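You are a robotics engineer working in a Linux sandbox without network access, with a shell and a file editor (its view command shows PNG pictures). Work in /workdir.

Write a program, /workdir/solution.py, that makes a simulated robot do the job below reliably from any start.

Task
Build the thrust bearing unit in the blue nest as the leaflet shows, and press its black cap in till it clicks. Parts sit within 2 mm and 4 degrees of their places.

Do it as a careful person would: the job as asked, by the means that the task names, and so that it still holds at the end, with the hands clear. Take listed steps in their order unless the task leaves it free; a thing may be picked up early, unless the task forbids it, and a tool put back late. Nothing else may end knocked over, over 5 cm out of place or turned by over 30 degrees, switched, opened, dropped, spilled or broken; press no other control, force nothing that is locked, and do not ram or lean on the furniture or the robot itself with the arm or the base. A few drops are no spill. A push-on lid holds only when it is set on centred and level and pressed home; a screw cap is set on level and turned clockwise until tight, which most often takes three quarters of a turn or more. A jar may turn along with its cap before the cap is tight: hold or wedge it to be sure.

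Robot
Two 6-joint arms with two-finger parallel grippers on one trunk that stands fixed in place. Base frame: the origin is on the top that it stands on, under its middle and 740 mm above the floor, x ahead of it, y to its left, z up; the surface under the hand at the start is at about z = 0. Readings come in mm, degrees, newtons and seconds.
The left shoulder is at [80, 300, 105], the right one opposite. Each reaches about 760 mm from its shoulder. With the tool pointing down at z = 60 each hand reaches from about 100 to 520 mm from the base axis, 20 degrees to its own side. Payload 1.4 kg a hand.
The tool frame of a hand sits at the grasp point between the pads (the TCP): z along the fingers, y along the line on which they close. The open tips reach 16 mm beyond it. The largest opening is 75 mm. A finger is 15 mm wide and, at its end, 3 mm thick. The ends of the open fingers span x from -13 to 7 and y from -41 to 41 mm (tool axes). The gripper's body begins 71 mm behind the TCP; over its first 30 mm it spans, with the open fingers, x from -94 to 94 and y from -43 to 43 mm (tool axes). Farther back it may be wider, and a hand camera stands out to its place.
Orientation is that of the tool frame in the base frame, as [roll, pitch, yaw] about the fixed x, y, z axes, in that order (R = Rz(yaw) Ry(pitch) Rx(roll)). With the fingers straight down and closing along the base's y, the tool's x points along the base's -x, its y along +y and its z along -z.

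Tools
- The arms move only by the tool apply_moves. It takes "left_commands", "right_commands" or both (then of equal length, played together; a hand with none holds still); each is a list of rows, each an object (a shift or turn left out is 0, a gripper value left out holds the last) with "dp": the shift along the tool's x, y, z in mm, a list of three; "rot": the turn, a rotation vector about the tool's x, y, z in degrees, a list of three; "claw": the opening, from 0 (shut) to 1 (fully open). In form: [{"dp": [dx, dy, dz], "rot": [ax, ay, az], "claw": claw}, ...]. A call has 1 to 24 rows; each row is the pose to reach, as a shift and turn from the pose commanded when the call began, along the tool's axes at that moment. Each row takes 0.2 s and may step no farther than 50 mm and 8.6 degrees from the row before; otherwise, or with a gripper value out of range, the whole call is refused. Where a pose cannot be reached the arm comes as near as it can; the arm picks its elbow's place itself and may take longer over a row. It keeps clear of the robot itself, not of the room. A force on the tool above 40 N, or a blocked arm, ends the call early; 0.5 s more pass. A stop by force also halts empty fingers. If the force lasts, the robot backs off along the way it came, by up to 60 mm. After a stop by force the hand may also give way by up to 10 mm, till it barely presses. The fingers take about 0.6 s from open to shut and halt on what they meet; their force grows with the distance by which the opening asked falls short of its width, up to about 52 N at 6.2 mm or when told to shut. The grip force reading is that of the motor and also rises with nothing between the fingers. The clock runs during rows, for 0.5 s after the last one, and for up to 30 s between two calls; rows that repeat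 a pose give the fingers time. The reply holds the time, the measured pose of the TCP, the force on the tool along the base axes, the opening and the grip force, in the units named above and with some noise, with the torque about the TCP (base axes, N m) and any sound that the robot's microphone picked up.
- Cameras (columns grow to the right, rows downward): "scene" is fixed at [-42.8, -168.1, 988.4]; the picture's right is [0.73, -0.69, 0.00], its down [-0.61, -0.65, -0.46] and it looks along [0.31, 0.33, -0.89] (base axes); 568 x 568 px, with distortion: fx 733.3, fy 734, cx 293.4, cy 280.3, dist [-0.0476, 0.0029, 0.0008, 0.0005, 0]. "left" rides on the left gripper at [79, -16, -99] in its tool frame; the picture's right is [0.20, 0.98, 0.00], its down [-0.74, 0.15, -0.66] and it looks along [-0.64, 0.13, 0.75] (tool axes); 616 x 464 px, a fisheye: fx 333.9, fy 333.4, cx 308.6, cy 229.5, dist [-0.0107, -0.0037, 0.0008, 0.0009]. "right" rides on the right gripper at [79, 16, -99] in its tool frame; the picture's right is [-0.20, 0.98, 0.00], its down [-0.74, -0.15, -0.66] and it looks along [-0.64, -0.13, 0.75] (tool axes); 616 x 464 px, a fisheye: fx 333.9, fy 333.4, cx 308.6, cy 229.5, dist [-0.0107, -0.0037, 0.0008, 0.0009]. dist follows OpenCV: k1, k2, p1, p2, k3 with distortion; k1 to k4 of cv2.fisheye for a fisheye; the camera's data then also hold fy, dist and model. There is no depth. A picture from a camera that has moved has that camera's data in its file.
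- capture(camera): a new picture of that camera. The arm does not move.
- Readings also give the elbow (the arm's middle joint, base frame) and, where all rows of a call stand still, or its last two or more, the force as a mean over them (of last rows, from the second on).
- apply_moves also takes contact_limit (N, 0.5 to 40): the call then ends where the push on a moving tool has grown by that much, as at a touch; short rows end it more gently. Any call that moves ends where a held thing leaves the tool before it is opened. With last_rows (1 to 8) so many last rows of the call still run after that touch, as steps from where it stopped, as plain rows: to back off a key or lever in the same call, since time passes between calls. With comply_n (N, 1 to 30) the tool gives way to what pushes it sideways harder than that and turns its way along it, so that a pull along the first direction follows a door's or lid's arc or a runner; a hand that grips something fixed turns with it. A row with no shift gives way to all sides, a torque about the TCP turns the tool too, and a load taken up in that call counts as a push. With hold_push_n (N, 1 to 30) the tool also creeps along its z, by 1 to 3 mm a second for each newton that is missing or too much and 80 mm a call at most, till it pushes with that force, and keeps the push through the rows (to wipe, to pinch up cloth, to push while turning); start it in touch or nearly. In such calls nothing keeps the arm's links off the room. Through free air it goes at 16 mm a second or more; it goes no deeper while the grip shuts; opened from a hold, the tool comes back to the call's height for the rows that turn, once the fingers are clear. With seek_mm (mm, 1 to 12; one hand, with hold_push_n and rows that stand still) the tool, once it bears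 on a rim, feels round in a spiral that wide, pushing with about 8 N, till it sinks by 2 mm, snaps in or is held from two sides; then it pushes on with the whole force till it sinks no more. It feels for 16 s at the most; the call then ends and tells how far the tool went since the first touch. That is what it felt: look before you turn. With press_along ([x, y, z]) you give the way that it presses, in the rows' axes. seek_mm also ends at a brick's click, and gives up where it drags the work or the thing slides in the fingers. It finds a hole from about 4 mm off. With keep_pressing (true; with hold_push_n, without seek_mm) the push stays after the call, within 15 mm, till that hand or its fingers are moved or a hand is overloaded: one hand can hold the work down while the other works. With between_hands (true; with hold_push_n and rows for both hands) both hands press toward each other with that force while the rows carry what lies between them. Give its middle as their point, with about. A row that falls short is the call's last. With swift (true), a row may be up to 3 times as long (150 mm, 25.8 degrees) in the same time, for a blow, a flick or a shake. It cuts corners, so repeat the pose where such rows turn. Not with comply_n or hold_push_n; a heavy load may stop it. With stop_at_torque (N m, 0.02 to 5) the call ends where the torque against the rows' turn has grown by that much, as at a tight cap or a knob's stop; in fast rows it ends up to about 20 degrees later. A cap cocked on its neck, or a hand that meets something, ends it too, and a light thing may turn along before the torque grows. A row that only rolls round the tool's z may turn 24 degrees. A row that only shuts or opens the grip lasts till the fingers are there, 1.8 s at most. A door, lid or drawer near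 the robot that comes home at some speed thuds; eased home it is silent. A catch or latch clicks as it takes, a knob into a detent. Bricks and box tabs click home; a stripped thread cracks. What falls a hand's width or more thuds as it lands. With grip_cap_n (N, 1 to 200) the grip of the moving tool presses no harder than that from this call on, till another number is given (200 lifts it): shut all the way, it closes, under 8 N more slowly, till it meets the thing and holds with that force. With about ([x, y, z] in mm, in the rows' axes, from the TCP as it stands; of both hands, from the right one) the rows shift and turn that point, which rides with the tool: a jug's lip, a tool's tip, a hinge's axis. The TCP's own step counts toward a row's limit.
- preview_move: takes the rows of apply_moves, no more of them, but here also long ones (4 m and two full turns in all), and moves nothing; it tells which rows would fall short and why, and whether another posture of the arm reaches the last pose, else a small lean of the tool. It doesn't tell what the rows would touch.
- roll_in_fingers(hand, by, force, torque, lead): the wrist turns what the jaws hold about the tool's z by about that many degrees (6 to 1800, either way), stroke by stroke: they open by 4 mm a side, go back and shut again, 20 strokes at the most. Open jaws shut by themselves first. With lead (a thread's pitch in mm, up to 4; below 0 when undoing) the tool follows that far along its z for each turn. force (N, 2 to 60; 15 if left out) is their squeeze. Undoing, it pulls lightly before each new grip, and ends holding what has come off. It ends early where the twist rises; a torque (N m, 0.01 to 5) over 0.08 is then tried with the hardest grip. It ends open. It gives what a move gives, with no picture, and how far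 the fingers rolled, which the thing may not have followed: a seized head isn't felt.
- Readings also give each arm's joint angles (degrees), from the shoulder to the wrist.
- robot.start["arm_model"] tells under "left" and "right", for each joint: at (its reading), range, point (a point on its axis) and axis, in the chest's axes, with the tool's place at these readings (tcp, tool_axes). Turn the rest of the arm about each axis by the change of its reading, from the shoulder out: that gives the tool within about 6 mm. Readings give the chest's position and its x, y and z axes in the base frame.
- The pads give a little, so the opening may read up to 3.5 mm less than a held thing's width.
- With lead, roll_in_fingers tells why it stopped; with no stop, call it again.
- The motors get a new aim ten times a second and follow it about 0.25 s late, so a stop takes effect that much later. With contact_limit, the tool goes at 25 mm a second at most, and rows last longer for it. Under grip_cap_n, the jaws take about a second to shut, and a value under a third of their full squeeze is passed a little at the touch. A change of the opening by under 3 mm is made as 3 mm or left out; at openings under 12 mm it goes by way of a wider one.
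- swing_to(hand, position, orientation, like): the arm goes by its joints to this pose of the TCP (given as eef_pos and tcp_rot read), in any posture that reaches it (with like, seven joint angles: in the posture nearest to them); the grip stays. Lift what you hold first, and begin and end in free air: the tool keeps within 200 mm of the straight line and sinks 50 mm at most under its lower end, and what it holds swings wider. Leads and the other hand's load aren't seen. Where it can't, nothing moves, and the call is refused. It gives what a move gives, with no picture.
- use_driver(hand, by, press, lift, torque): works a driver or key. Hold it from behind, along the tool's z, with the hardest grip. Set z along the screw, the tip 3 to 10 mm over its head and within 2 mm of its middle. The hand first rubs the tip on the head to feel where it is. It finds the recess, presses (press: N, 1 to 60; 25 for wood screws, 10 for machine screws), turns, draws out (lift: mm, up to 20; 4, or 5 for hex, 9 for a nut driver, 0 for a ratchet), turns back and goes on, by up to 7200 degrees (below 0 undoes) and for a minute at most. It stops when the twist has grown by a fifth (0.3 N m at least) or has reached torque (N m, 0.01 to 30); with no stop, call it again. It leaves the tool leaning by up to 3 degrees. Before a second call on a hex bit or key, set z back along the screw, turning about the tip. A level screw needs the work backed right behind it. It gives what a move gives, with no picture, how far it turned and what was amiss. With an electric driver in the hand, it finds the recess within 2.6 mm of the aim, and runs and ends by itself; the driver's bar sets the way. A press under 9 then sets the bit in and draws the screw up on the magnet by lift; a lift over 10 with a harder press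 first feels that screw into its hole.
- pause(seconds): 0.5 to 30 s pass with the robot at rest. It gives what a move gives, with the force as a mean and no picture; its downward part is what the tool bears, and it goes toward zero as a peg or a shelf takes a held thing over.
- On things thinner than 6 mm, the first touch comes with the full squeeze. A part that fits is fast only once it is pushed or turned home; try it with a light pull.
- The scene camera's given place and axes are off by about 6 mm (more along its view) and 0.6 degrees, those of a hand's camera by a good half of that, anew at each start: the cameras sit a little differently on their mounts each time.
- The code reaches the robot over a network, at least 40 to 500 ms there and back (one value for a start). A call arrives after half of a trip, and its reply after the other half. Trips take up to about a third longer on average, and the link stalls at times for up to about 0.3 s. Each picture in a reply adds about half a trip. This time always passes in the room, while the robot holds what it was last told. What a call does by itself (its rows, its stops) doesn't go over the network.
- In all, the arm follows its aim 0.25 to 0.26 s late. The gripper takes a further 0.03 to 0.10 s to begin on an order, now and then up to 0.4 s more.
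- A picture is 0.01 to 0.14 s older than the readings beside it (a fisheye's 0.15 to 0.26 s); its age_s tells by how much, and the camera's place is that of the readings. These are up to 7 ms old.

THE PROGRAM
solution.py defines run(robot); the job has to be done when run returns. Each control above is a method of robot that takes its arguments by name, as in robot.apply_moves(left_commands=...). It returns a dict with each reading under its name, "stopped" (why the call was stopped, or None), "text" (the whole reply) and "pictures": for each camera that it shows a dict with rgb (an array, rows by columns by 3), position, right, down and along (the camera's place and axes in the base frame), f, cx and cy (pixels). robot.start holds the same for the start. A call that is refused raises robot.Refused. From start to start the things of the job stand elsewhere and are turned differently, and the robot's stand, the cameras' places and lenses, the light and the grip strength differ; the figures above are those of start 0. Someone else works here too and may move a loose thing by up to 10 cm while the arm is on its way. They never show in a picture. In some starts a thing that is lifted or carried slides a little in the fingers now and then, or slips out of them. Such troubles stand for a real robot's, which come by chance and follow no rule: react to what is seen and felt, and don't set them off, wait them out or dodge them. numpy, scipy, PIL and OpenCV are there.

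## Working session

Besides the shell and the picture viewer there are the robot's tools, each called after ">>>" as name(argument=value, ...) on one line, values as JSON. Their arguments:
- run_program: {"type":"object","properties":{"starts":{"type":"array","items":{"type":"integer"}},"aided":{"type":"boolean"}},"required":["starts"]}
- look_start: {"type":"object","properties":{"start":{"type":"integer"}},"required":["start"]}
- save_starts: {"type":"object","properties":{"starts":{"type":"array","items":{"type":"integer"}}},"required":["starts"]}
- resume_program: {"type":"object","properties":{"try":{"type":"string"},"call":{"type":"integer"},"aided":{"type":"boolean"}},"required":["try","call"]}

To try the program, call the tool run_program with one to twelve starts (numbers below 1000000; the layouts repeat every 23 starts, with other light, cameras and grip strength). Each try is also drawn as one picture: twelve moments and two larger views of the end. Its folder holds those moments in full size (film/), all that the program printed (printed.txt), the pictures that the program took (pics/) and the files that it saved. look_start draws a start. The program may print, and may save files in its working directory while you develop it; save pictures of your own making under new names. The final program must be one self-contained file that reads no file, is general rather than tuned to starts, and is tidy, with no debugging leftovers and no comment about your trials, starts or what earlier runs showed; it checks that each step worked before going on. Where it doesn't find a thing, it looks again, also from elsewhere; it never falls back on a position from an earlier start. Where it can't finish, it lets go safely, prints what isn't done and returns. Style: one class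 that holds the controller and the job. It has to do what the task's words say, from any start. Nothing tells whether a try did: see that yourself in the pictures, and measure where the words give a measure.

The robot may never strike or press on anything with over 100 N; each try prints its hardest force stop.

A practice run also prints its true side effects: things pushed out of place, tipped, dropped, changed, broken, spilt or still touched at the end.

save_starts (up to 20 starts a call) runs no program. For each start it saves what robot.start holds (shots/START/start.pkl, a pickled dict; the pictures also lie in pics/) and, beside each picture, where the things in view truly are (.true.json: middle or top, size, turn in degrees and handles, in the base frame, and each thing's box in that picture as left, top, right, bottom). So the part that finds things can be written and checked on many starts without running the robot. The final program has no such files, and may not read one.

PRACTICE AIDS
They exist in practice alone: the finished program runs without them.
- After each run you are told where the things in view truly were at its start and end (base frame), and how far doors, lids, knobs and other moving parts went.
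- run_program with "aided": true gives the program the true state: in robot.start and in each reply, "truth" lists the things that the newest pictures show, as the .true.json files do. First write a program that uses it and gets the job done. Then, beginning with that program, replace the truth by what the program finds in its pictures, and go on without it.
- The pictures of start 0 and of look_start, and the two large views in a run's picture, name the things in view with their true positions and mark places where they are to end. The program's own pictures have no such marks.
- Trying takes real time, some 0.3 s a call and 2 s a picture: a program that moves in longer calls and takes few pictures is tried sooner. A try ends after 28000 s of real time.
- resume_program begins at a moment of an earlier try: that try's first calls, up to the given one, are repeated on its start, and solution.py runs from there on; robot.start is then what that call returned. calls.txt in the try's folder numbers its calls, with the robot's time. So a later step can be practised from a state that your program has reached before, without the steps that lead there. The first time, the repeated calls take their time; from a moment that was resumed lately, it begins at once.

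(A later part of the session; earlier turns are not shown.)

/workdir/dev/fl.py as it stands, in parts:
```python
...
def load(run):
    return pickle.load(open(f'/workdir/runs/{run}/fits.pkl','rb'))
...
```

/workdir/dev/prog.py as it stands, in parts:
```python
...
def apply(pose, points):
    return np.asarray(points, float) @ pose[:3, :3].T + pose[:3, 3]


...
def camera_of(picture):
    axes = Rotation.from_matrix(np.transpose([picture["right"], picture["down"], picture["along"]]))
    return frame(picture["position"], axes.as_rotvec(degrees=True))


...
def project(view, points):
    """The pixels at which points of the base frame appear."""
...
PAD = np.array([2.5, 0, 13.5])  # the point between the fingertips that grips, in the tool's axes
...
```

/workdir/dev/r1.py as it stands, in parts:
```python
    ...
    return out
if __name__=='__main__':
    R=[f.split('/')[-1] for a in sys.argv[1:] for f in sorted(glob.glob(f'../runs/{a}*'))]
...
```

>>> run_program(starts=[2000,2001,2002,2003,2004,2005,2006,2007,2008,2009,2010,2011])

```text
start 2000: the program ran to its end; ended at 304 s after 237 calls; force stops 0; side effects: none; picture: runs/031_start2000/film.png
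truly, at the start (base frame, mm): plated bearing cup middle [174.0, -56.0, 14.0], turned -79.0 degrees; bearing washer middle [319.0, 172.0, 24.0], turned -66.0 degrees; roller cage middle [257.0, 311.0, 25.0], turned -66.0 degrees; bearing washer middle [288.0, 241.0, 24.0], turned -66.0 degrees; dust cap middle [220.0, -149.0, 17.0], turned -166.0 degrees; peg board middle [288.0, 241.0, 13.0], turned -66.0 degrees; leaflet middle [547.0, 66.0, 133.0], turned -78.0 degrees
truly, at the end (base frame, mm): plated bearing cup middle [230.0, 50.0, 20.0], turned -79.0 degrees; dust cap middle [230.0, 50.0, 34.0], turned -144.0 degrees; peg board middle [288.0, 241.0, 13.0], turned -66.0 degrees; leaflet middle [547.0, 66.0, 133.0], turned -78.0 degrees
The unit is built, and its cap has clicked in.

start 2001: the program ran to its end; ended at 410 s after 306 calls; force stops 0; side effects: none; picture: runs/031_start2001/film.png
truly, at the start (base frame, mm): plated bearing cup middle [132.0, 50.0, 14.0], turned 102.0 degrees; bearing washer middle [304.0, 173.0, 24.0], turned -104.0 degrees; roller cage middle [342.0, 320.0, 25.0], turned -104.0 degrees; bearing washer middle [323.0, 246.0, 24.0], turned -104.0 degrees; dust cap middle [305.0, -42.0, 17.0], turned -23.0 degrees; peg board middle [323.0, 246.0, 13.0], turned -104.0 degrees; leaflet middle [532.0, 167.0, 133.0], turned -84.0 degrees
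truly, at the end (base frame, mm): plated bearing cup middle [280.0, 50.0, 20.0], turned 127.0 degrees; dust cap middle [280.0, 50.0, 34.0], turned 27.0 degrees; peg board middle [323.0, 246.0, 13.0], turned -104.0 degrees; leaflet middle [532.0, 167.0, 133.0], turned -84.0 degrees
The unit is built, and its cap has clicked in.

start 2002: the program ran to its end; ended at 369 s after 271 calls; force stops 0; side effects: none; picture: runs/031_start2002/film.png
truly, at the start (base frame, mm): plated bearing cup middle [312.0, 81.0, 14.0], turned -17.0 degrees; bearing washer middle [384.0, 269.0, 24.0], turned -148.0 degrees; roller cage middle [512.0, 350.0, 25.0], turned -148.0 degrees; bearing washer middle [448.0, 310.0, 24.0], turned -148.0 degrees; dust cap middle [66.0, -94.0, 17.0], turned 132.0 degrees; peg board middle [448.0, 310.0, 13.0], turned -148.0 degrees; leaflet middle [508.0, -8.0, 133.0], turned -122.0 degrees
truly, at the end (base frame, mm): plated bearing cup middle [268.0, 156.0, 20.0], turned -11.0 degrees; dust cap middle [268.0, 156.0, 34.0], turned -159.0 degrees; peg board middle [448.0, 310.0, 13.0], turned -148.0 degrees; leaflet middle [508.0, -8.0, 133.0], turned -122.0 degrees
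The unit is built, and its cap has clicked in.

start 2003: the program ran to its end; ended at 515 s after 290 calls; force stops 0; side effects: none; picture: runs/031_start2003/film.png
truly, at the start (base frame, mm): plated bearing cup middle [253.0, -271.0, 14.0], turned 78.0 degrees; bearing washer middle [277.0, -123.0, 24.0], turned -63.0 degrees; roller cage middle [207.0, 12.0, 25.0], turned -63.0 degrees; bearing washer middle [242.0, -56.0, 24.0], turned -63.0 degrees; dust cap middle [526.0, -468.0, 17.0], turned 177.0 degrees; leaflet middle [586.0, -88.0, 133.0], turned -51.0 degrees; peg board middle [242.0, -56.0, 13.0], turned -63.0 degrees
truly, at the end (base frame, mm): plated bearing cup middle [339.0, -226.0, 20.0], turned 86.0 degrees; dust cap middle [339.0, -226.0, 34.0], turned -152.0 degrees; peg board middle [242.0, -56.0, 13.0], turned -63.0 degrees; leaflet middle [586.0, -88.0, 133.0], turned -51.0 degrees
The unit is built, and its cap has clicked in.

start 2004: the program ran to its end; ended at 403 s after 271 calls; force stops 0; side effects: none; picture: runs/031_start2004/film.png
truly, at the start (base frame, mm): plated bearing cup middle [351.0, -96.0, 14.0], turned -29.0 degrees; bearing washer middle [259.0, 277.0, 24.0], turned -67.0 degrees; roller cage middle [201.0, 418.0, 25.0], turned -67.0 degrees; bearing washer middle [230.0, 348.0, 24.0], turned -67.0 degrees; dust cap middle [357.0, -276.0, 17.0], turned 144.0 degrees; peg board middle [230.0, 348.0, 13.0], turned -67.0 degrees; leaflet middle [516.0, 112.0, 133.0], turned -92.0 degrees
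truly, at the end (base frame, mm): plated bearing cup middle [280.0, 100.0, 20.0], turned 2.0 degrees; dust cap middle [280.0, 100.0, 34.0], turned -157.0 degrees; peg board middle [230.0, 348.0, 13.0], turned -67.0 degrees; leaflet middle [516.0, 112.0, 133.0], turned -92.0 degrees
The unit is built, and its cap has clicked in.

start 2005: the program ran to its end; ended at 464 s after 315 calls; force stops 0; side effects: none; picture: runs/031_start2005/film.png
truly, at the start (base frame, mm): plated bearing cup middle [151.0, -27.0, 14.0], turned -116.0 degrees; bearing washer middle [429.0, 221.0, 24.0], turned -150.0 degrees; roller cage middle [560.0, 298.0, 25.0], turned -150.0 degrees; bearing washer middle [495.0, 259.0, 24.0], turned -150.0 degrees; dust cap middle [339.0, 120.0, 17.0], turned 78.0 degrees; peg board middle [495.0, 259.0, 13.0], turned -150.0 degrees; leaflet middle [525.0, -3.0, 133.0], turned -136.0 degrees
truly, at the end (base frame, mm): plated bearing cup middle [268.0, 155.0, 20.0], turned -77.0 degrees; dust cap middle [268.0, 155.0, 34.0], turned 76.0 degrees; peg board middle [495.0, 259.0, 13.0], turned -150.0 degrees; leaflet middle [525.0, -3.0, 133.0], turned -136.0 degrees
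The unit is built, and its cap has clicked in.

start 2006: the program ran to its end; ended at 320 s after 251 calls; force stops 0; side effects: none; picture: runs/031_start2006/film.png
truly, at the start (base frame, mm): plated bearing cup middle [399.0, -179.0, 14.0], turned -79.0 degrees; bearing washer middle [276.0, -42.0, 24.0], turned -24.0 degrees; roller cage middle [137.0, 20.0, 25.0], turned -24.0 degrees; bearing washer middle [207.0, -11.0, 24.0], turned -24.0 degrees; dust cap middle [572.0, -323.0, 17.0], turned 140.0 degrees; leaflet middle [517.0, 4.0, 133.0], turned -55.0 degrees; peg board middle [207.0, -11.0, 13.0], turned -24.0 degrees
truly, at the end (base frame, mm): plated bearing cup middle [268.0, -155.0, 20.0], turned -64.0 degrees; dust cap middle [268.0, -155.0, 34.0], turned -167.0 degrees; peg board middle [207.0, -11.0, 13.0], turned -24.0 degrees; leaflet middle [517.0, 4.0, 133.0], turned -55.0 degrees
The unit is built, and its cap has clicked in.

start 2007: the program ran to its end; ended at 371 s after 287 calls; force stops 0; side effects: none; picture: runs/031_start2007/film.png
truly, at the start (base frame, mm): plated bearing cup middle [353.0, -63.0, 14.0], turned 133.0 degrees; bearing washer middle [322.0, 179.0, 24.0], turned -69.0 degrees; roller cage middle [268.0, 321.0, 25.0], turned -69.0 degrees; bearing washer middle [295.0, 250.0, 24.0], turned -69.0 degrees; dust cap middle [283.0, -259.0, 17.0], turned -136.0 degrees; peg board middle [295.0, 250.0, 13.0], turned -69.0 degrees; leaflet middle [582.0, 45.0, 133.0], turned -70.0 degrees
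truly, at the end (base frame, mm): plated bearing cup middle [280.0, 50.0, 20.0], turned 154.0 degrees; dust cap middle [280.0, 50.0, 34.0], turned -88.0 degrees; peg board middle [295.0, 250.0, 13.0], turned -69.0 degrees; leaflet middle [582.0, 45.0, 133.0], turned -70.0 degrees
The unit is built, and its cap has clicked in.

start 2008: the program ran to its end; ended at 337 s after 268 calls; force stops 0; side effects: none; picture: runs/031_start2008/film.png
truly, at the start (base frame, mm): plated bearing cup middle [181.0, -77.0, 14.0], turned 141.0 degrees; bearing washer middle [144.0, 61.0, 24.0], turned -117.0 degrees; roller cage middle [213.0, 196.0, 25.0], turned -117.0 degrees; bearing washer middle [179.0, 129.0, 24.0], turned -117.0 degrees; dust cap middle [288.0, -188.0, 17.0], turned -40.0 degrees; leaflet middle [597.0, -121.0, 133.0], turned -106.0 degrees; peg board middle [179.0, 129.0, 13.0], turned -117.0 degrees
truly, at the end (base frame, mm): plated bearing cup middle [280.0, -100.0, 20.0], turned 120.0 degrees; bearing washer middle [280.0, -101.0, 27.0], turned -126.0 degrees; dust cap middle [280.0, -100.0, 34.0], turned -12.0 degrees; peg board middle [179.0, 129.0, 13.0], turned -117.0 degrees; leaflet middle [597.0, -121.0, 133.0], turned -106.0 degrees
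The unit is built, and its cap has clicked in.

start 2009: the program ran to its end; ended at 431 s after 315 calls; force stops 0; side effects: none; picture: runs/031_start2009/film.png
truly, at the start (base frame, mm): plated bearing cup middle [211.0, -171.0, 14.0], turned -120.0 degrees; bearing washer middle [378.0, 142.0, 24.0], turned -69.0 degrees; roller cage middle [324.0, 284.0, 25.0], turned -69.0 degrees; bearing washer middle [351.0, 213.0, 24.0], turned -69.0 degrees; dust cap middle [384.0, -50.0, 17.0], turned 62.0 degrees; peg board middle [351.0, 213.0, 13.0], turned -69.0 degrees; leaflet middle [567.0, 96.0, 133.0], turned -92.0 degrees
truly, at the end (base frame, mm): plated bearing cup middle [280.0, 100.0, 20.0], turned -55.0 degrees; dust cap middle [280.0, 100.0, 34.0], turned 85.0 degrees; peg board middle [351.0, 213.0, 13.0], turned -69.0 degrees; leaflet middle [567.0, 96.0, 133.0], turned -92.0 degrees
The unit is built, and its cap has clicked in.

start 2010: the program ran to its end; ended at 386 s after 273 calls; force stops 0; side effects: none; picture: runs/031_start2010/film.png
truly, at the start (base frame, mm): plated bearing cup middle [394.0, 142.0, 14.0], turned -124.0 degrees; bearing washer middle [435.0, 372.0, 24.0], turned -165.0 degrees; roller cage middle [582.0, 410.0, 25.0], turned -165.0 degrees; bearing washer middle [509.0, 391.0, 24.0], turned -165.0 degrees; dust cap middle [119.0, -26.0, 17.0], turned 106.0 degrees; leaflet middle [479.0, -19.0, 133.0], turned -138.0 degrees; peg board middle [509.0, 391.0, 13.0], turned -165.0 degrees
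truly, at the end (base frame, mm): plated bearing cup middle [339.0, 226.0, 20.0], turned -88.0 degrees; dust cap middle [339.0, 226.0, 34.0], turned 171.0 degrees; leaflet middle [479.0, -19.0, 133.0], turned -138.0 degrees; peg board middle [509.0, 391.0, 13.0], turned -165.0 degrees
The unit is built, and its cap has clicked in.

start 2011: the program ran to its end; ended at 360 s after 292 calls; force stops 0; side effects: none; picture: runs/031_start2011/film.png
truly, at the start (base frame, mm): plated bearing cup middle [206.0, -210.0, 14.0], turned 174.0 degrees; bearing washer middle [366.0, 138.0, 24.0], turned -62.0 degrees; roller cage middle [295.0, 272.0, 25.0], turned -62.0 degrees; bearing washer middle [331.0, 205.0, 24.0], turned -62.0 degrees; dust cap middle [332.0, -177.0, 17.0], turned 162.0 degrees; peg board middle [331.0, 205.0, 13.0], turned -62.0 degrees; leaflet middle [588.0, -10.0, 133.0], turned -88.0 degrees
truly, at the end (base frame, mm): plated bearing cup middle [280.0, 0.0, 20.0], turned -150.0 degrees; dust cap middle [280.0, 0.0, 34.0], turned -165.0 degrees; peg board middle [331.0, 205.0, 13.0], turned -62.0 degrees
The unit is built, and its cap has clicked in.
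```

>>> run_program(starts=[2012,2013,2014,2015,2016,2017,2018,2019,2020,2021,2022])

```text
start 2012: the program ran to its end; ended at 534 s after 363 calls; force stops 0; side effects: none; picture: runs/032_start2012/film.png
truly, at the start (base frame, mm): plated bearing cup middle [451.0, -334.0, 14.0], turned -39.0 degrees; bearing washer middle [205.0, -158.0, 24.0], turned -58.0 degrees; roller cage middle [125.0, -29.0, 25.0], turned -58.0 degrees; bearing washer middle [165.0, -93.0, 24.0], turned -58.0 degrees; dust cap middle [634.0, -337.0, 17.0], turned -176.0 degrees; leaflet middle [413.0, 10.0, 133.0], turned -47.0 degrees; peg board middle [165.0, -93.0, 13.0], turned -58.0 degrees
truly, at the end (base frame, mm): plated bearing cup middle [339.0, -226.0, 20.0], turned -20.0 degrees; dust cap middle [339.0, -226.0, 34.0], turned 172.0 degrees; peg board middle [165.0, -93.0, 13.0], turned -58.0 degrees; leaflet middle [413.0, 10.0, 133.0], turned -47.0 degrees
The unit is built, and its cap has clicked in.

start 2013: the program ran to its end; ended at 345 s after 231 calls; force stops 0; side effects: none; picture: runs/032_start2013/film.png
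truly, at the start (base frame, mm): plated bearing cup middle [317.0, -47.0, 14.0], turned -39.0 degrees; bearing washer middle [318.0, 225.0, 24.0], turned -76.0 degrees; roller cage middle [282.0, 372.0, 25.0], turned -76.0 degrees; bearing washer middle [300.0, 298.0, 24.0], turned -76.0 degrees; dust cap middle [235.0, -217.0, 17.0], turned 98.0 degrees; peg board middle [300.0, 298.0, 13.0], turned -76.0 degrees; leaflet middle [513.0, 141.0, 133.0], turned -89.0 degrees
truly, at the end (base frame, mm): plated bearing cup middle [280.0, 50.0, 20.0], turned -41.0 degrees; dust cap middle [280.0, 50.0, 34.0], turned 131.0 degrees; peg board middle [300.0, 298.0, 13.0], turned -76.0 degrees; leaflet middle [513.0, 141.0, 133.0], turned -89.0 degrees
The unit is built, and its cap has clicked in.

start 2014: the program ran to its end; ended at 369 s after 291 calls; force stops 0; side effects: none; picture: runs/032_start2014/film.png
truly, at the start (base frame, mm): plated bearing cup middle [368.0, -195.0, 14.0], turned -34.0 degrees; bearing washer middle [387.0, 144.0, 24.0], turned -85.0 degrees; roller cage middle [372.0, 296.0, 25.0], turned -85.0 degrees; bearing washer middle [379.0, 220.0, 24.0], turned -85.0 degrees; dust cap middle [187.0, -117.0, 17.0], turned 52.0 degrees; peg board middle [379.0, 220.0, 13.0], turned -85.0 degrees; leaflet middle [564.0, 28.0, 133.0], turned -90.0 degrees
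truly, at the end (base frame, mm): plated bearing cup middle [280.0, 0.0, 20.0], turned 3.0 degrees; dust cap middle [280.0, 0.0, 34.0], turned 4.0 degrees; peg board middle [379.0, 220.0, 13.0], turned -85.0 degrees; leaflet middle [564.0, 28.0, 133.0], turned -90.0 degrees
The unit is built, and its cap has clicked in.

start 2015: the program ran to its end; ended at 331 s after 263 calls; force stops 0; side effects: none; picture: runs/032_start2015/film.png
truly, at the start (base frame, mm): plated bearing cup middle [319.0, -48.0, 14.0], turned -110.0 degrees; bearing washer middle [291.0, 201.0, 24.0], turned -95.0 degrees; roller cage middle [304.0, 353.0, 25.0], turned -95.0 degrees; bearing washer middle [298.0, 277.0, 24.0], turned -95.0 degrees; dust cap middle [273.0, -255.0, 17.0], turned -68.0 degrees; peg board middle [298.0, 277.0, 13.0], turned -95.0 degrees; leaflet middle [522.0, -18.0, 133.0], turned -101.0 degrees
truly, at the end (base frame, mm): plated bearing cup middle [230.0, 50.0, 20.0], turned -91.0 degrees; dust cap middle [230.0, 50.0, 34.0], turned -15.0 degrees; peg board middle [298.0, 277.0, 13.0], turned -95.0 degrees; leaflet middle [522.0, -18.0, 133.0], turned -101.0 degrees
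The unit is built, and its cap has clicked in.

start 2016: the program ran to its end; ended at 339 s after 259 calls; force stops 0; side effects: none; picture: runs/032_start2016/film.png
truly, at the start (base frame, mm): plated bearing cup middle [300.0, -132.0, 14.0], turned -174.0 degrees; bearing washer middle [183.0, 129.0, 24.0], turned -113.0 degrees; roller cage middle [244.0, 269.0, 25.0], turned -113.0 degrees; bearing washer middle [213.0, 199.0, 24.0], turned -113.0 degrees; dust cap middle [267.0, -339.0, 17.0], turned -14.0 degrees; peg board middle [213.0, 199.0, 13.0], turned -113.0 degrees; leaflet middle [558.0, 84.0, 133.0], turned -108.0 degrees
truly, at the end (base frame, mm): plated bearing cup middle [280.0, 0.0, 20.0], turned -155.0 degrees; bearing washer middle [280.0, 0.0, 16.0], turned -115.0 degrees; roller cage middle [279.0, 0.0, 22.0], turned -157.0 degrees; bearing washer middle [279.0, 0.0, 27.0], turned -133.0 degrees; dust cap middle [280.0, 0.0, 34.0], turned 50.0 degrees; peg board middle [213.0, 199.0, 13.0], turned -113.0 degrees; leaflet middle [558.0, 84.0, 133.0], turned -108.0 degrees
The unit is built, and its cap has clicked in.

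start 2017: the program ran to its end; ended at 386 s after 280 calls; force stops 0; side effects: none; picture: runs/032_start2017/film.png
truly, at the start (base frame, mm): plated bearing cup middle [239.0, -87.0, 14.0], turned -15.0 degrees; bearing washer middle [393.0, 179.0, 24.0], turned -88.0 degrees; roller cage middle [387.0, 331.0, 25.0], turned -88.0 degrees; bearing washer middle [390.0, 255.0, 24.0], turned -88.0 degrees; dust cap middle [283.0, -222.0, 17.0], turned -23.0 degrees; peg board middle [390.0, 255.0, 13.0], turned -88.0 degrees; leaflet middle [594.0, 50.0, 133.0], turned -87.0 degrees
truly, at the end (base frame, mm): plated bearing cup middle [280.0, 100.0, 20.0], turned 9.0 degrees; dust cap middle [280.0, 100.0, 34.0], turned 18.0 degrees; peg board middle [390.0, 256.0, 13.0], turned -87.0 degrees; leaflet middle [594.0, 50.0, 133.0], turned -87.0 degrees
The unit is built, and its cap has clicked in.

start 2018: the program ran to its end; ended at 310 s after 247 calls; force stops 0; side effects: none; picture: runs/032_start2018/film.png
truly, at the start (base frame, mm): plated bearing cup middle [411.0, -177.0, 14.0], turned -61.0 degrees; bearing washer middle [276.0, -129.0, 24.0], turned -34.0 degrees; roller cage middle [150.0, -44.0, 25.0], turned -34.0 degrees; bearing washer middle [213.0, -86.0, 24.0], turned -34.0 degrees; dust cap middle [584.0, -296.0, 17.0], turned -126.0 degrees; peg board middle [213.0, -86.0, 13.0], turned -34.0 degrees; leaflet middle [541.0, 17.0, 133.0], turned -54.0 degrees
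truly, at the end (base frame, mm): plated bearing cup middle [339.0, -227.0, 20.0], turned -65.0 degrees; dust cap middle [339.0, -227.0, 34.0], turned -142.0 degrees; peg board middle [213.0, -86.0, 13.0], turned -34.0 degrees; leaflet middle [541.0, 17.0, 133.0], turned -54.0 degrees
The unit is built, and its cap has clicked in.

start 2019: the program ran to its end; ended at 489 s after 308 calls; force stops 0; side effects: none; picture: runs/032_start2019/film.png
truly, at the start (base frame, mm): plated bearing cup middle [403.0, 89.0, 14.0], turned 160.0 degrees; bearing washer middle [362.0, -125.0, 24.0], turned -7.0 degrees; roller cage middle [211.0, -107.0, 25.0], turned -7.0 degrees; bearing washer middle [287.0, -116.0, 24.0], turned -7.0 degrees; dust cap middle [697.0, -159.0, 17.0], turned -142.0 degrees; leaflet middle [597.0, 281.0, 133.0], turned -11.0 degrees; peg board middle [287.0, -116.0, 13.0], turned -7.0 degrees
truly, at the end (base frame, mm): plated bearing cup middle [500.0, -20.0, 20.0], turned 154.0 degrees; dust cap middle [500.0, -20.0, 34.0], turned -119.0 degrees; peg board middle [287.0, -116.0, 13.0], turned -7.0 degrees; leaflet middle [597.0, 281.0, 133.0], turned -11.0 degrees
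The unit is built, and its cap has clicked in.

start 2020: the program ran to its end; ended at 381 s after 261 calls; force stops 0; side effects: none; picture: runs/032_start2020/film.png
truly, at the start (base frame, mm): plated bearing cup middle [219.0, 196.0, 14.0], turned 66.0 degrees; bearing washer middle [449.0, 375.0, 24.0], turned -154.0 degrees; roller cage middle [586.0, 441.0, 25.0], turned -154.0 degrees; bearing washer middle [518.0, 408.0, 24.0], turned -154.0 degrees; dust cap middle [171.0, 92.0, 17.0], turned 35.0 degrees; leaflet middle [562.0, 130.0, 133.0], turned -139.0 degrees; peg board middle [518.0, 408.0, 13.0], turned -154.0 degrees
truly, at the end (base frame, mm): plated bearing cup middle [339.0, 226.0, 20.0], turned 84.0 degrees; dust cap middle [339.0, 226.0, 34.0], turned 83.0 degrees; peg board middle [518.0, 408.0, 13.0], turned -154.0 degrees
The unit is built, and its cap has clicked in.

start 2021: the program ran to its end; ended at 331 s after 268 calls; force stops 0; side effects: none; picture: runs/032_start2021/film.png
truly, at the start (base frame, mm): plated bearing cup middle [112.0, 29.0, 14.0], turned 93.0 degrees; bearing washer middle [344.0, 159.0, 24.0], turned -100.0 degrees; roller cage middle [369.0, 309.0, 25.0], turned -100.0 degrees; bearing washer middle [357.0, 234.0, 24.0], turned -100.0 degrees; dust cap middle [380.0, -175.0, 17.0], turned 93.0 degrees; peg board middle [357.0, 234.0, 13.0], turned -100.0 degrees; leaflet middle [591.0, 2.0, 133.0], turned -95.0 degrees
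truly, at the end (base frame, mm): plated bearing cup middle [280.0, 0.0, 20.0], turned 119.0 degrees; dust cap middle [280.0, 0.0, 34.0], turned 126.0 degrees; peg board middle [357.0, 234.0, 13.0], turned -100.0 degrees
The unit is built, and its cap has clicked in.

start 2022: the program ran to its end; ended at 454 s after 255 calls; force stops 0; side effects: none; picture: runs/032_start2022/film.png
truly, at the start (base frame, mm): plated bearing cup middle [120.0, 33.0, 14.0], turned -77.0 degrees; bearing washer middle [278.0, 165.0, 24.0], turned -91.0 degrees; roller cage middle [280.0, 317.0, 25.0], turned -91.0 degrees; bearing washer middle [279.0, 241.0, 24.0], turned -91.0 degrees; dust cap middle [308.0, -321.0, 17.0], turned -170.0 degrees; peg board middle [279.0, 241.0, 13.0], turned -91.0 degrees; leaflet middle [525.0, -30.0, 133.0], turned -85.0 degrees
truly, at the end (base frame, mm): plated bearing cup middle [230.0, 50.0, 20.0], turned -55.0 degrees; dust cap middle [230.0, 50.0, 34.0], turned -98.0 degrees; peg board middle [279.0, 241.0, 13.0], turned -91.0 degrees; leaflet middle [525.0, -30.0, 133.0], turned -85.0 degrees
The unit is built, and its cap has clicked in.
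```

View /workdir/runs/031_start2003/film.png

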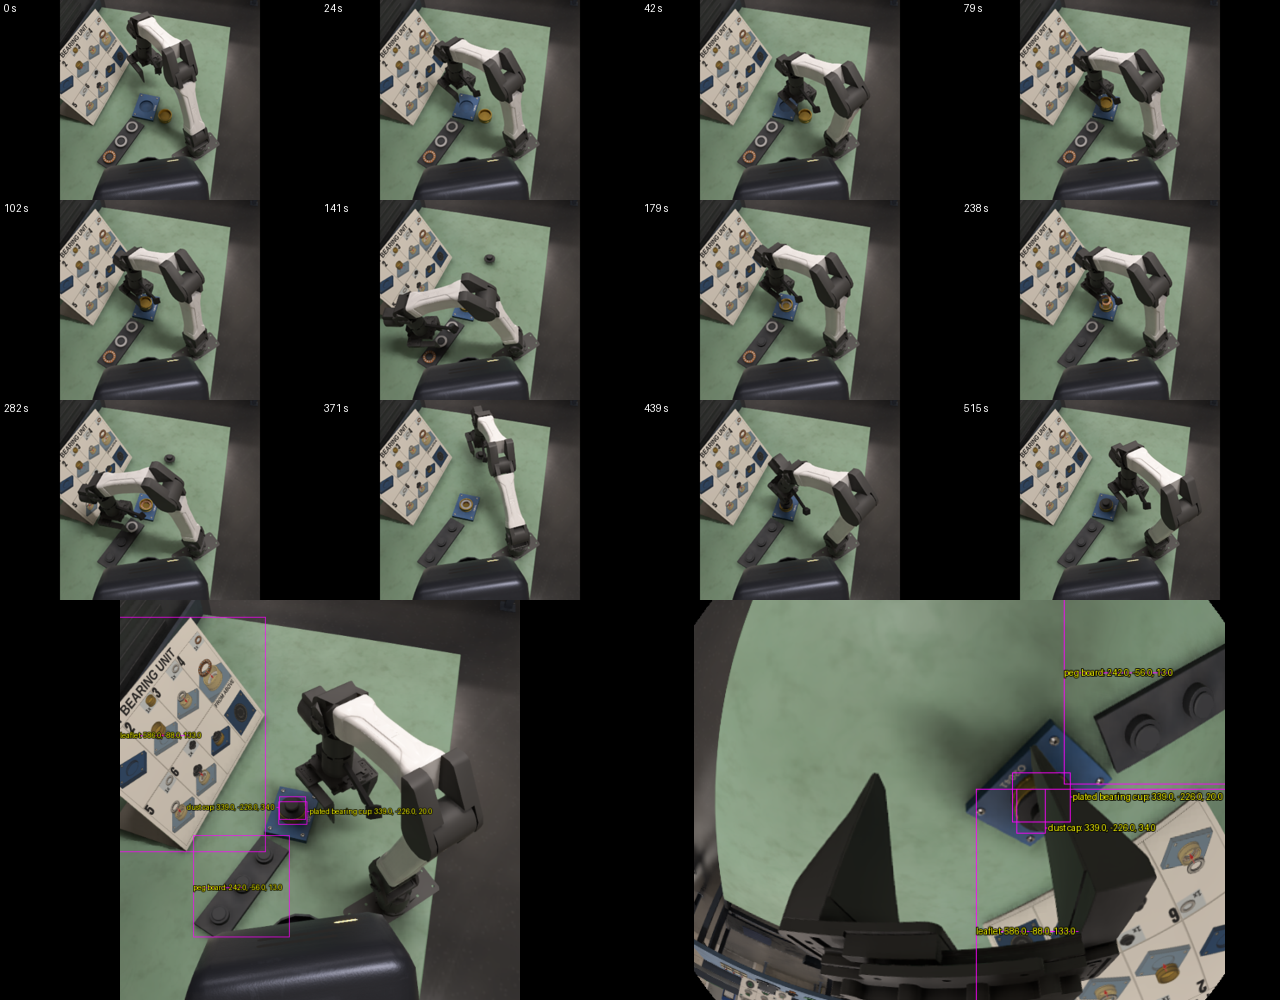

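```bash
cd /workdir/runs/031_start2003; cmp /workdir/solution.py /workdir/dev/prog.py; ls; ls pics | head -8; ls pics | wc -l; sed -n 1,45p calls.txt | cut -c1-260; cat pics/$(ls pics | grep json | sed -n 12p)
```

```text
calls.txt
film
film.png
pics
printed.txt
solution.py
000_left.json
000_left.png
000_right.json
000_right.png
000_scene.json
000_scene.png
001_scene.json
001_scene.png
190
1 0.3 s capture
2 1.2 s capture
3 2.0 s capture
4 3.5 s swing_to
5 4.8 s swing_to
6 7.9 s apply_moves
7 9.2 s swing_to
8 12.3 s apply_moves
9 13.6 s swing_to
10 14.1 s capture
11 14.8 s capture
12 15.8 s capture
13 18.3 s capture
14 19.1 s capture
15 20.0 s capture
16 21.3 s preview_move
17 24.2 s apply_moves
18 24.7 s capture
19 28.7 s apply_moves
20 30.0 s swing_to
21 30.5 s capture
22 31.3 s capture
23 32.1 s capture
24 33.9 s preview_move
25 36.2 s apply_moves
26 36.7 s capture
27 38.9 s preview_move
28 41.0 s apply_moves
29 41.5 s capture
30 44.3 s apply_moves
31 44.8 s capture
32 47.6 s apply_moves
33 48.1 s capture
34 50.1 s apply_moves
35 52.0 s apply_moves
36 54.0 s apply_moves
37 54.7 s capture
38 57.0 s apply_moves
39 59.6 s apply_moves
40 62.3 s apply_moves
41 62.9 s capture
42 63.7 s preview_move
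43 66.3 s apply_moves
44 66.8 s capture
45 70.4 s apply_moves
{"position": [145.2, -281.6, 222.8], "right": [0.1926, 0.9812, 0.0096], "down": [0.7154, -0.1471, 0.6831], "along": [0.6716, -0.1248, -0.7303], "f": 333.9, "cx": 308.6, "cy": 229.5, "fy": 333.4, "dist": [-0.0107, -0.0037, 0.0008, 0.0009], "model": "fisheye", "age_s": 0.23}
```

```bash
cd /workdir/dev; cat > fin.py <<'E'
import glob,json,sys,cv2,numpy as np
from prog import *
NEST={2000:(230,50),2001:(280,50),2002:(268,156),2003:(339,-226),2004:(280,100),2005:(268,155),2006:(268,-155),2007:(280,50),2008:(280,-100),2009:(280,100),2010:(339,226),2011:(280,0),2012:(339,-226),2013:(280,50),2014:(280,0),2015:(230,50),2016:(280,0),2017:(280,100),2018:(339,-227),2019:(500,-20),2020:(339,226),2021:(280,0),2022:(230,50)}
def mount(h):
    s=1 if h=='left' else -1
    return camera_of(dict(position=[79,-16*s,-99],right=[.2*s,.98,0],down=[-.74,.15*s,-.66],along=[-.64,.13*s,.75]))
def pics(st):
    d=glob.glob(f'../runs/03[12]_start{st}')[0];out=[]
    for f in sorted(glob.glob(d+'/pics/*.json')):
        n,h=f.split('/')[-1][:-5].split('_');J=json.load(open(f));C=camera_of(J)
        tcp=None if h=='scene' else apply(C@inv(mount(h)),PAD)
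        out.append(SimpleNamespace(n=int(n),h=h,lens=J,camera=C,tcp=tcp,f=f[:-4]+'png'))
    return out
def visits(st):
    V=[]
    for p in pics(st):
        if p.tcp is None or p.tcp[2]>95: continue
        at='N' if norm(p.tcp[:2]-NEST[st])<30 else 'P'
        if V and V[-1][0]==at and V[-1][1][-1].h==p.h and norm(V[-1][1][-1].tcp[:2]-p.tcp[:2])<45: V[-1][1].append(p)
        else: V.append((at,[p]))
    return V
def crop(p,pt,size,r=45,label=''):
    c=project(p,np.array([pt]))[0];k=size/2/(p.lens['f']*r/norm(p.camera[:3,3]-pt))
    im=cv2.warpAffine(cv2.imread(p.f),np.array([[k,0,size/2-k*c[0]],[0,k,size/2-k*c[1]]]),(size,size),flags=cv2.INTER_CUBIC)
    im=(255*(im/255.)**.75).astype(np.uint8);cv2.putText(im,label,(2,11),0,.38,(0,255,255),1);return im
if __name__=='__main__':
    rows=[]
    for st in NEST:
        V=visits(st)
        print(st,' '.join(f"{a}{P[0].h[0]}{P[0].n}-{P[-1].n}"+(f"(z{min(p.tcp[2] for p in P):.0f})" if a=='P' else '') for a,P in V))
        ims=[crop(P[-1],np.r_[NEST[st],25],130,55,f'{st} #{P[-1].n}') for a,P in V if a=='N' and len(P)>1][:7]
        rows.append(np.hstack(ims+[np.zeros_like(ims[0])]*(7-len(ims))))
    rows.append(rows[0]*0)
    cv2.imwrite('m0.png',np.vstack(rows[:12]));cv2.imwrite('m1.png',np.vstack(rows[12:23]))
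E
python3 fin.py
```

```text
2000 Nl19-19 Nr30-30 Pr32-48(z18) Nr51-76 Pl85-110(z25) Nl113-124 Pl132-149(z26) Nl153-166 Pl175-192(z24) Nl195-208 Pr217-229(z27) Nr232-245 Nl251-267
2001 Nl19-19 Pl29-42(z22) Nl46-70 Pl79-96(z23) Nl100-119 Pl127-142(z25) Nl146-160 Pl169-188(z23) Nl191-234 Nr243-243 Pr245-260(z26) Nr268-313 Nl319-340
2002 Nl19-19 Pl29-48(z18) Nl51-81 Pl90-109(z23) Nl112-136 Pl147-174(z26) Nl178-201 Pl210-222(z25) Nl225-241 Pl249-269(z31) Nl272-304
2003 Nr21-21 Pr31-50(z15) Nr54-91 Pr101-117(z25) Nr121-135 Pr144-167(z28) Nr171-184 Pr193-207(z22) Nr211-226 Pr242-242(z66) Pr245-254(z29) Nr263-263 Pr266-282(z34) Nr285-329
2004 Nl20-20 Nr31-31 Pr33-33(z73) Pr43-61(z18) Nr65-95 Pl104-120(z25) Nl123-141 Pl149-165(z27) Nl168-187 Pl195-213(z24) Nl216-229 Pr237-254(z24) Nr258-282 Nl288-305
2005 Nl19-19 Pl32-51(z23) Nl55-78 Pl88-105(z24) Nl108-123 Pl137-157(z24) Nl166-166 Pl169-169(z73) Pl173-210(z8) Nl214-229 Pl237-251(z25) Nl254-284 Pl293-308(z26) Nl311-352
2006 Nr19-19 Pr28-42(z15) Nr45-60 Pr70-88(z24) Nr91-110 Pr119-141(z26) Nr144-159 Pr167-188(z23) Nr192-202 Pr210-236(z17) Nr240-282
2007 Nl19-19 Nr30-30 Pr32-53(z18) Nr56-71 Pl80-104(z24) Nl108-121 Pl129-149(z26) Nl152-173 Pl181-195(z24) Nl199-240 Pr248-262(z23) Nr265-296 Nl302-319
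2008 Nr19-19 Pr29-42(z20) Nr45-61 Nl72-72 Pl74-105(z24) Nl108-135 Pl144-164(z26) Nl167-204 Pl214-226(z24) Nl229-239 Pr248-260(z25) Nr263-302
2009 Nl19-19 Nr30-30 Pr32-41(z16) Nr51-51 Pr54-68(z17) Nr76-76 Pr84-84(z73) Pr87-101(z16) Nr104-128 Pl137-152(z24) Nl156-174 Pl182-196(z25) Nl200-216 Pl225-247(z24) Nl255-286 Pr294-306(z26) Nr309-331 Nl337-351
2010 Nl20-20 Pl30-30(z76) Pl33-47(z19) Nl50-86 Pl96-112(z24) Nl116-129 Pl137-166(z23) Nl169-185 Pl193-221(z22) Nl224-237 Pl246-264(z32) Nl267-307
2011 Nl19-19 Nr32-32 Pr34-51(z15) Nr54-75 Pl84-96(z24) Nl107-107 Pl111-126(z23) Nl129-146 Pl154-171(z25) Nl174-190 Pl198-216(z25) Nl219-238 Pr246-261(z23) Nr269-269 Pr272-272(z74) Pr275-287(z23) Nr290-303 Nl309-325
2012 Nr19-19 Pr29-42(z15) Nr46-70 Pr80-100(z27) Nr104-117 Pr128-143(z32) Nr147-159 Pr171-186(z27) Nr194-224 Pr236-276(z15) Nr279-300 Pr308-353(z11) Nr357-401
2013 Nl20-20 Nr31-31 Pr33-58(z18) Nr62-81 Pl91-108(z24) Nl111-128 Pl139-154(z27) Nl158-168 Pl176-192(z23) Nl195-207 Pr216-228(z25) Nr231-241 Nl247-263
2014 Nl19-19 Nr29-29 Pr32-49(z18) Nr52-68 Pl77-95(z27) Nl99-114 Pl129-154(z27) Nl158-168 Pl176-190(z26) Nl194-212 Pr221-233(z28) Nr236-300 Nl306-323
2015 Nl19-19 Nr30-30 Pr32-51(z18) Nr55-77 Pl86-113(z23) Nl116-127 Pl139-155(z26) Nl159-173 Pl182-201(z25) Nl204-216 Pr225-241(z24) Nr244-273 Nl278-296
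2016 Nr19-19 Pr29-43(z16) Nr47-83 Nl94-94 Pl96-112(z27) Nl115-137 Pl146-165(z28) Nl169-196 Pl204-221(z28) Nl224-234 Pr242-254(z24) Nr257-292
2017 Nl19-19 Pl29-60(z18) Nl64-92 Pl101-120(z22) Nl124-150 Pl159-177(z25) Nl180-191 Pl199-221(z22) Nl224-242 Nr251-251 Pr253-265(z27) Nr268-288 Nl293-314
2018 Nr31-31 Pr40-60(z17) Nr63-77 Pr86-110(z24) Nr113-125 Pr134-151(z28) Nr155-167 Pr176-190(z24) Nr194-211 Pr220-242(z24) Nr245-277
2019 Nr20-20 Nl31-31 Pl33-54(z24) Nl58-111 Pr119-136(z25) Nr139-156 Pr165-180(z29) Nr183-207 Pr215-230(z26) Nr233-245 Pr254-272(z34) Nr283-283 Pr287-300(z34) Nr304-345
2020 Nl20-20 Pl30-43(z19) Nl47-74 Pl84-102(z24) Nl105-123 Pl132-171(z23) Nl174-185 Pl193-216(z24) Nl219-229 Pl239-261(z28) Nl264-295
2021 Nl19-19 Pl31-51(z20) Nl54-87 Pl96-113(z23) Nl116-130 Pl139-158(z26) Nl162-182 Pl190-205(z25) Nl209-235 Nr244-244 Pr246-258(z26) Nr261-275 Nl281-298
2022 Nl21-21 Pl31-48(z20) Nl51-65 Pl76-93(z25) Nl97-110 Pl119-138(z27) Nl141-156 Pl165-180(z25) Nl183-219 Nr228-228 Pr230-246(z24) Nr249-269 Nl274-293
```

View /workdir/dev/m0.png

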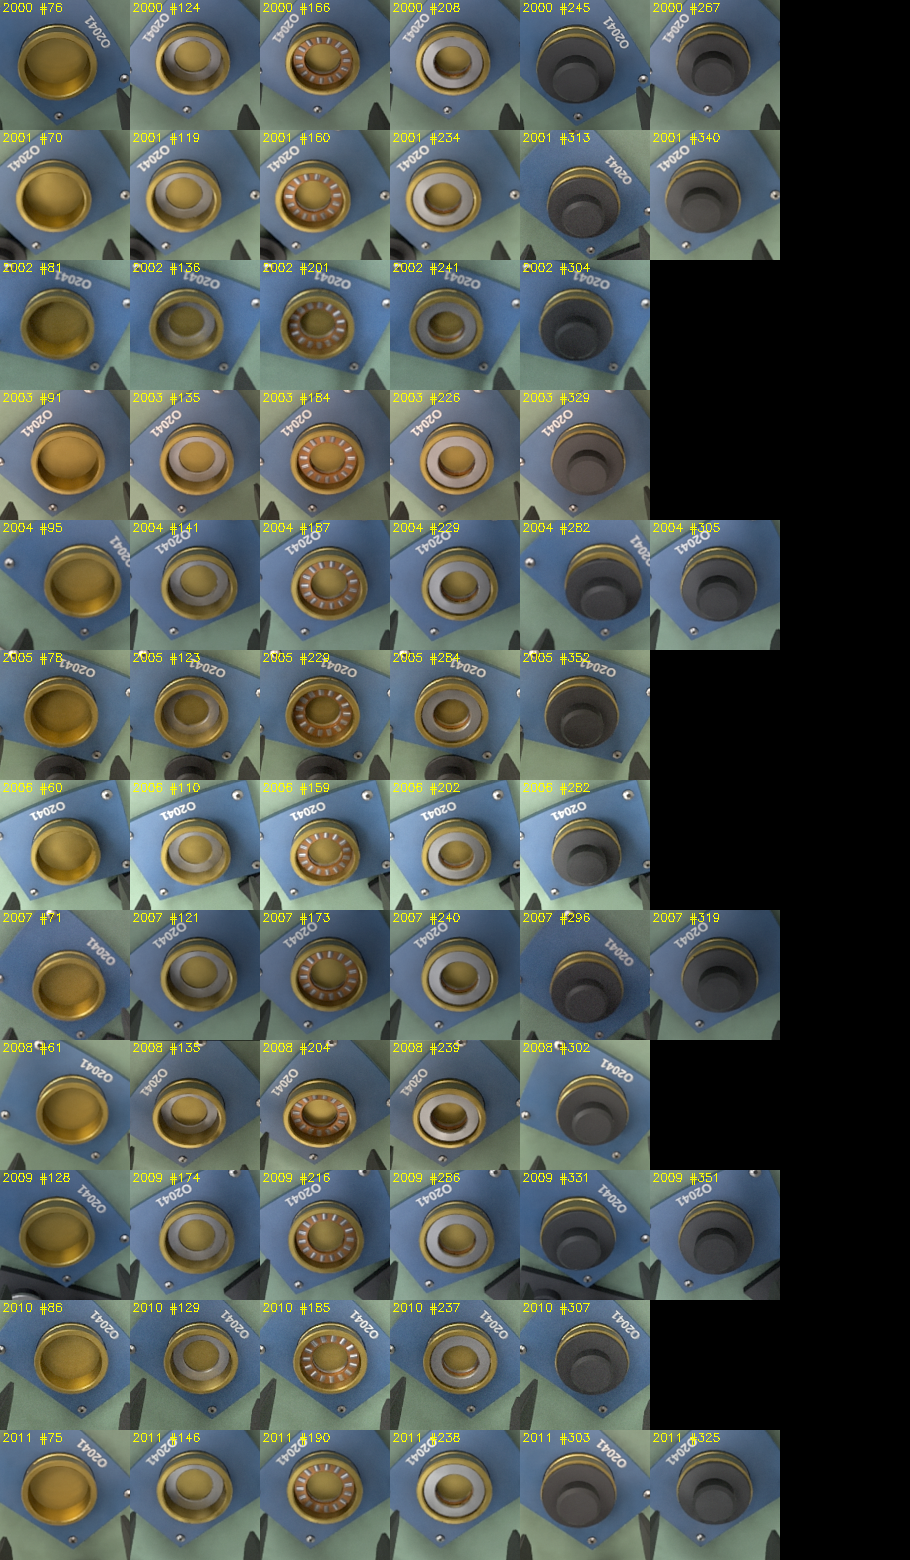

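View /workdir/dev/m1.png

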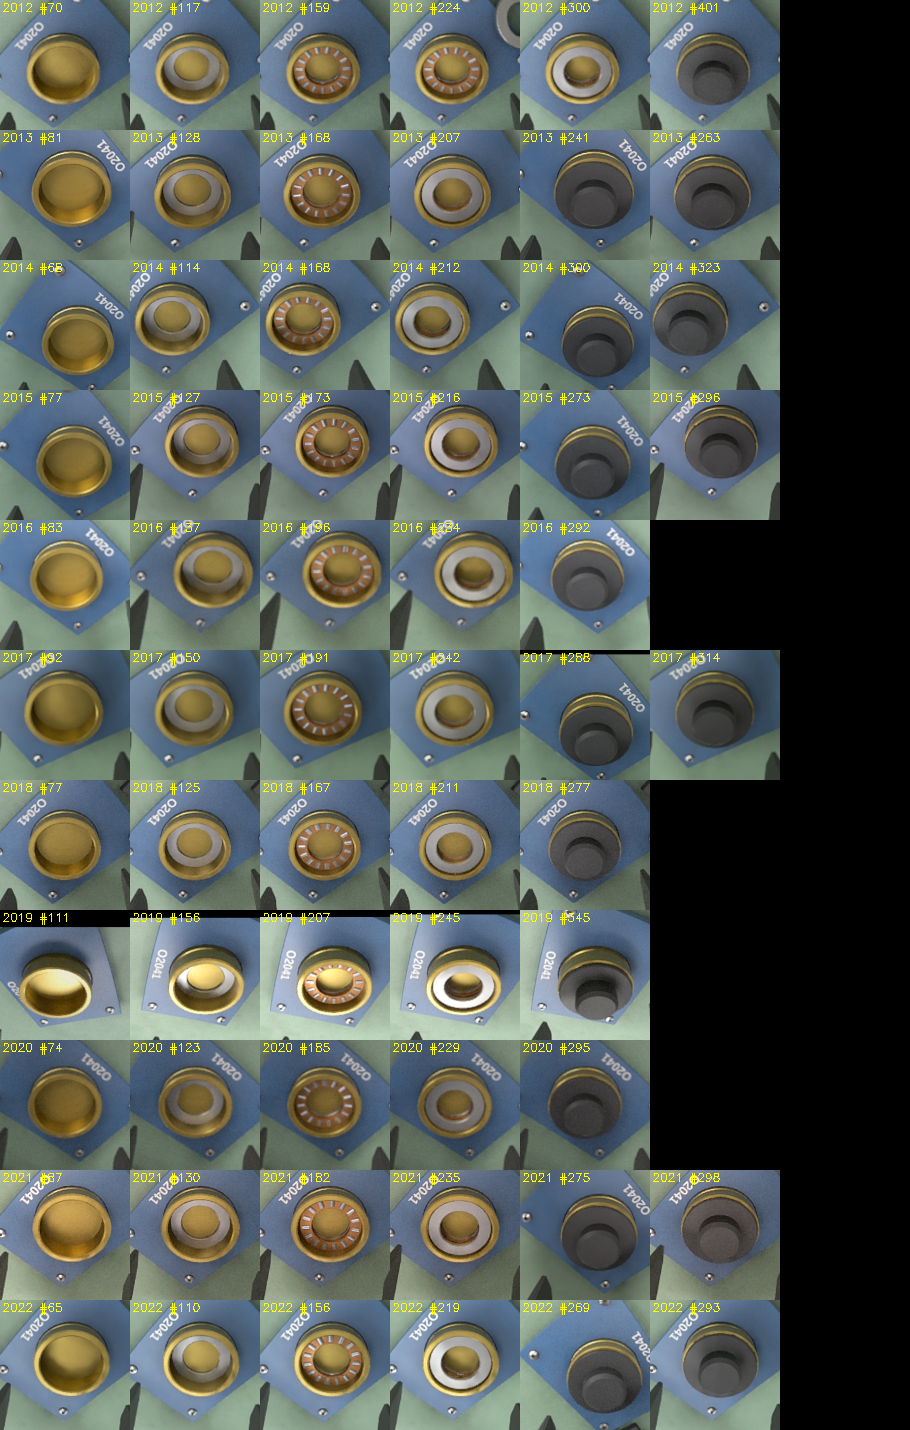

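```bash
cd /workdir/dev; cat > fin2.py <<'E'
from fin import *
def strip(st,a,b,n=10,size=150):
    P=[p for p in pics(st) if a<=p.n<=b and p.tcp is not None and p.tcp[2]<95]
    if len(P)>n: P=[P[int(round(i))] for i in np.linspace(0,len(P)-1,n)]
    ims=[crop(p,p.tcp-(0,0,12),size,75,f'{st} #{p.n} z{p.tcp[2]:.0f}') for p in P]
    return np.hstack(ims+[ims[0]*0]*(n-len(ims)))
A=[(2003,249,268),(2005,150,180),(2009,36,90),(2009,240,286),(2011,90,113),(2011,255,278),(2012,184,240),(2019,265,290),(2001,256,313)]
B=[(2001,188,234),(2007,195,240),(2014,233,300),(2019,54,111),(2022,180,219),(2008,164,204),(2020,132,174),(2012,308,357),(2005,251,284)]
if __name__=='__main__':
    cv2.imwrite('m2.png',np.vstack([strip(*x) for x in A]));cv2.imwrite('m3.png',np.vstack([strip(*x) for x in B]))
    R=[]
    for st in(2011,2020):
        F=sorted(glob.glob(f'../runs/03[12]_start{st}/film/*'));print([f.split('/')[-1] for f in F])
E
python3 fin2.py; cat ../runs/03[12]_*/calls.txt | awk '{$1="";$2="";$3="";print}' | sort | uniq -c
```

```text
['00_0s.png', '01_11s.png', '02_32s.png', '03_57s.png', '04_77s.png', '05_102s.png', '06_130s.png', '07_160s.png', '08_199s.png', '09_247s.png', '10_298s.png', '11_360s.png']
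['00_0s.png', '01_15s.png', '02_36s.png', '03_66s.png', '04_93s.png', '05_111s.png', '06_141s.png', '07_169s.png', '08_209s.png', '09_271s.png', '10_321s.png', '11_381s.png']
   3542    apply_moves
   1973    capture
    631    preview_move
    256    swing_to
```

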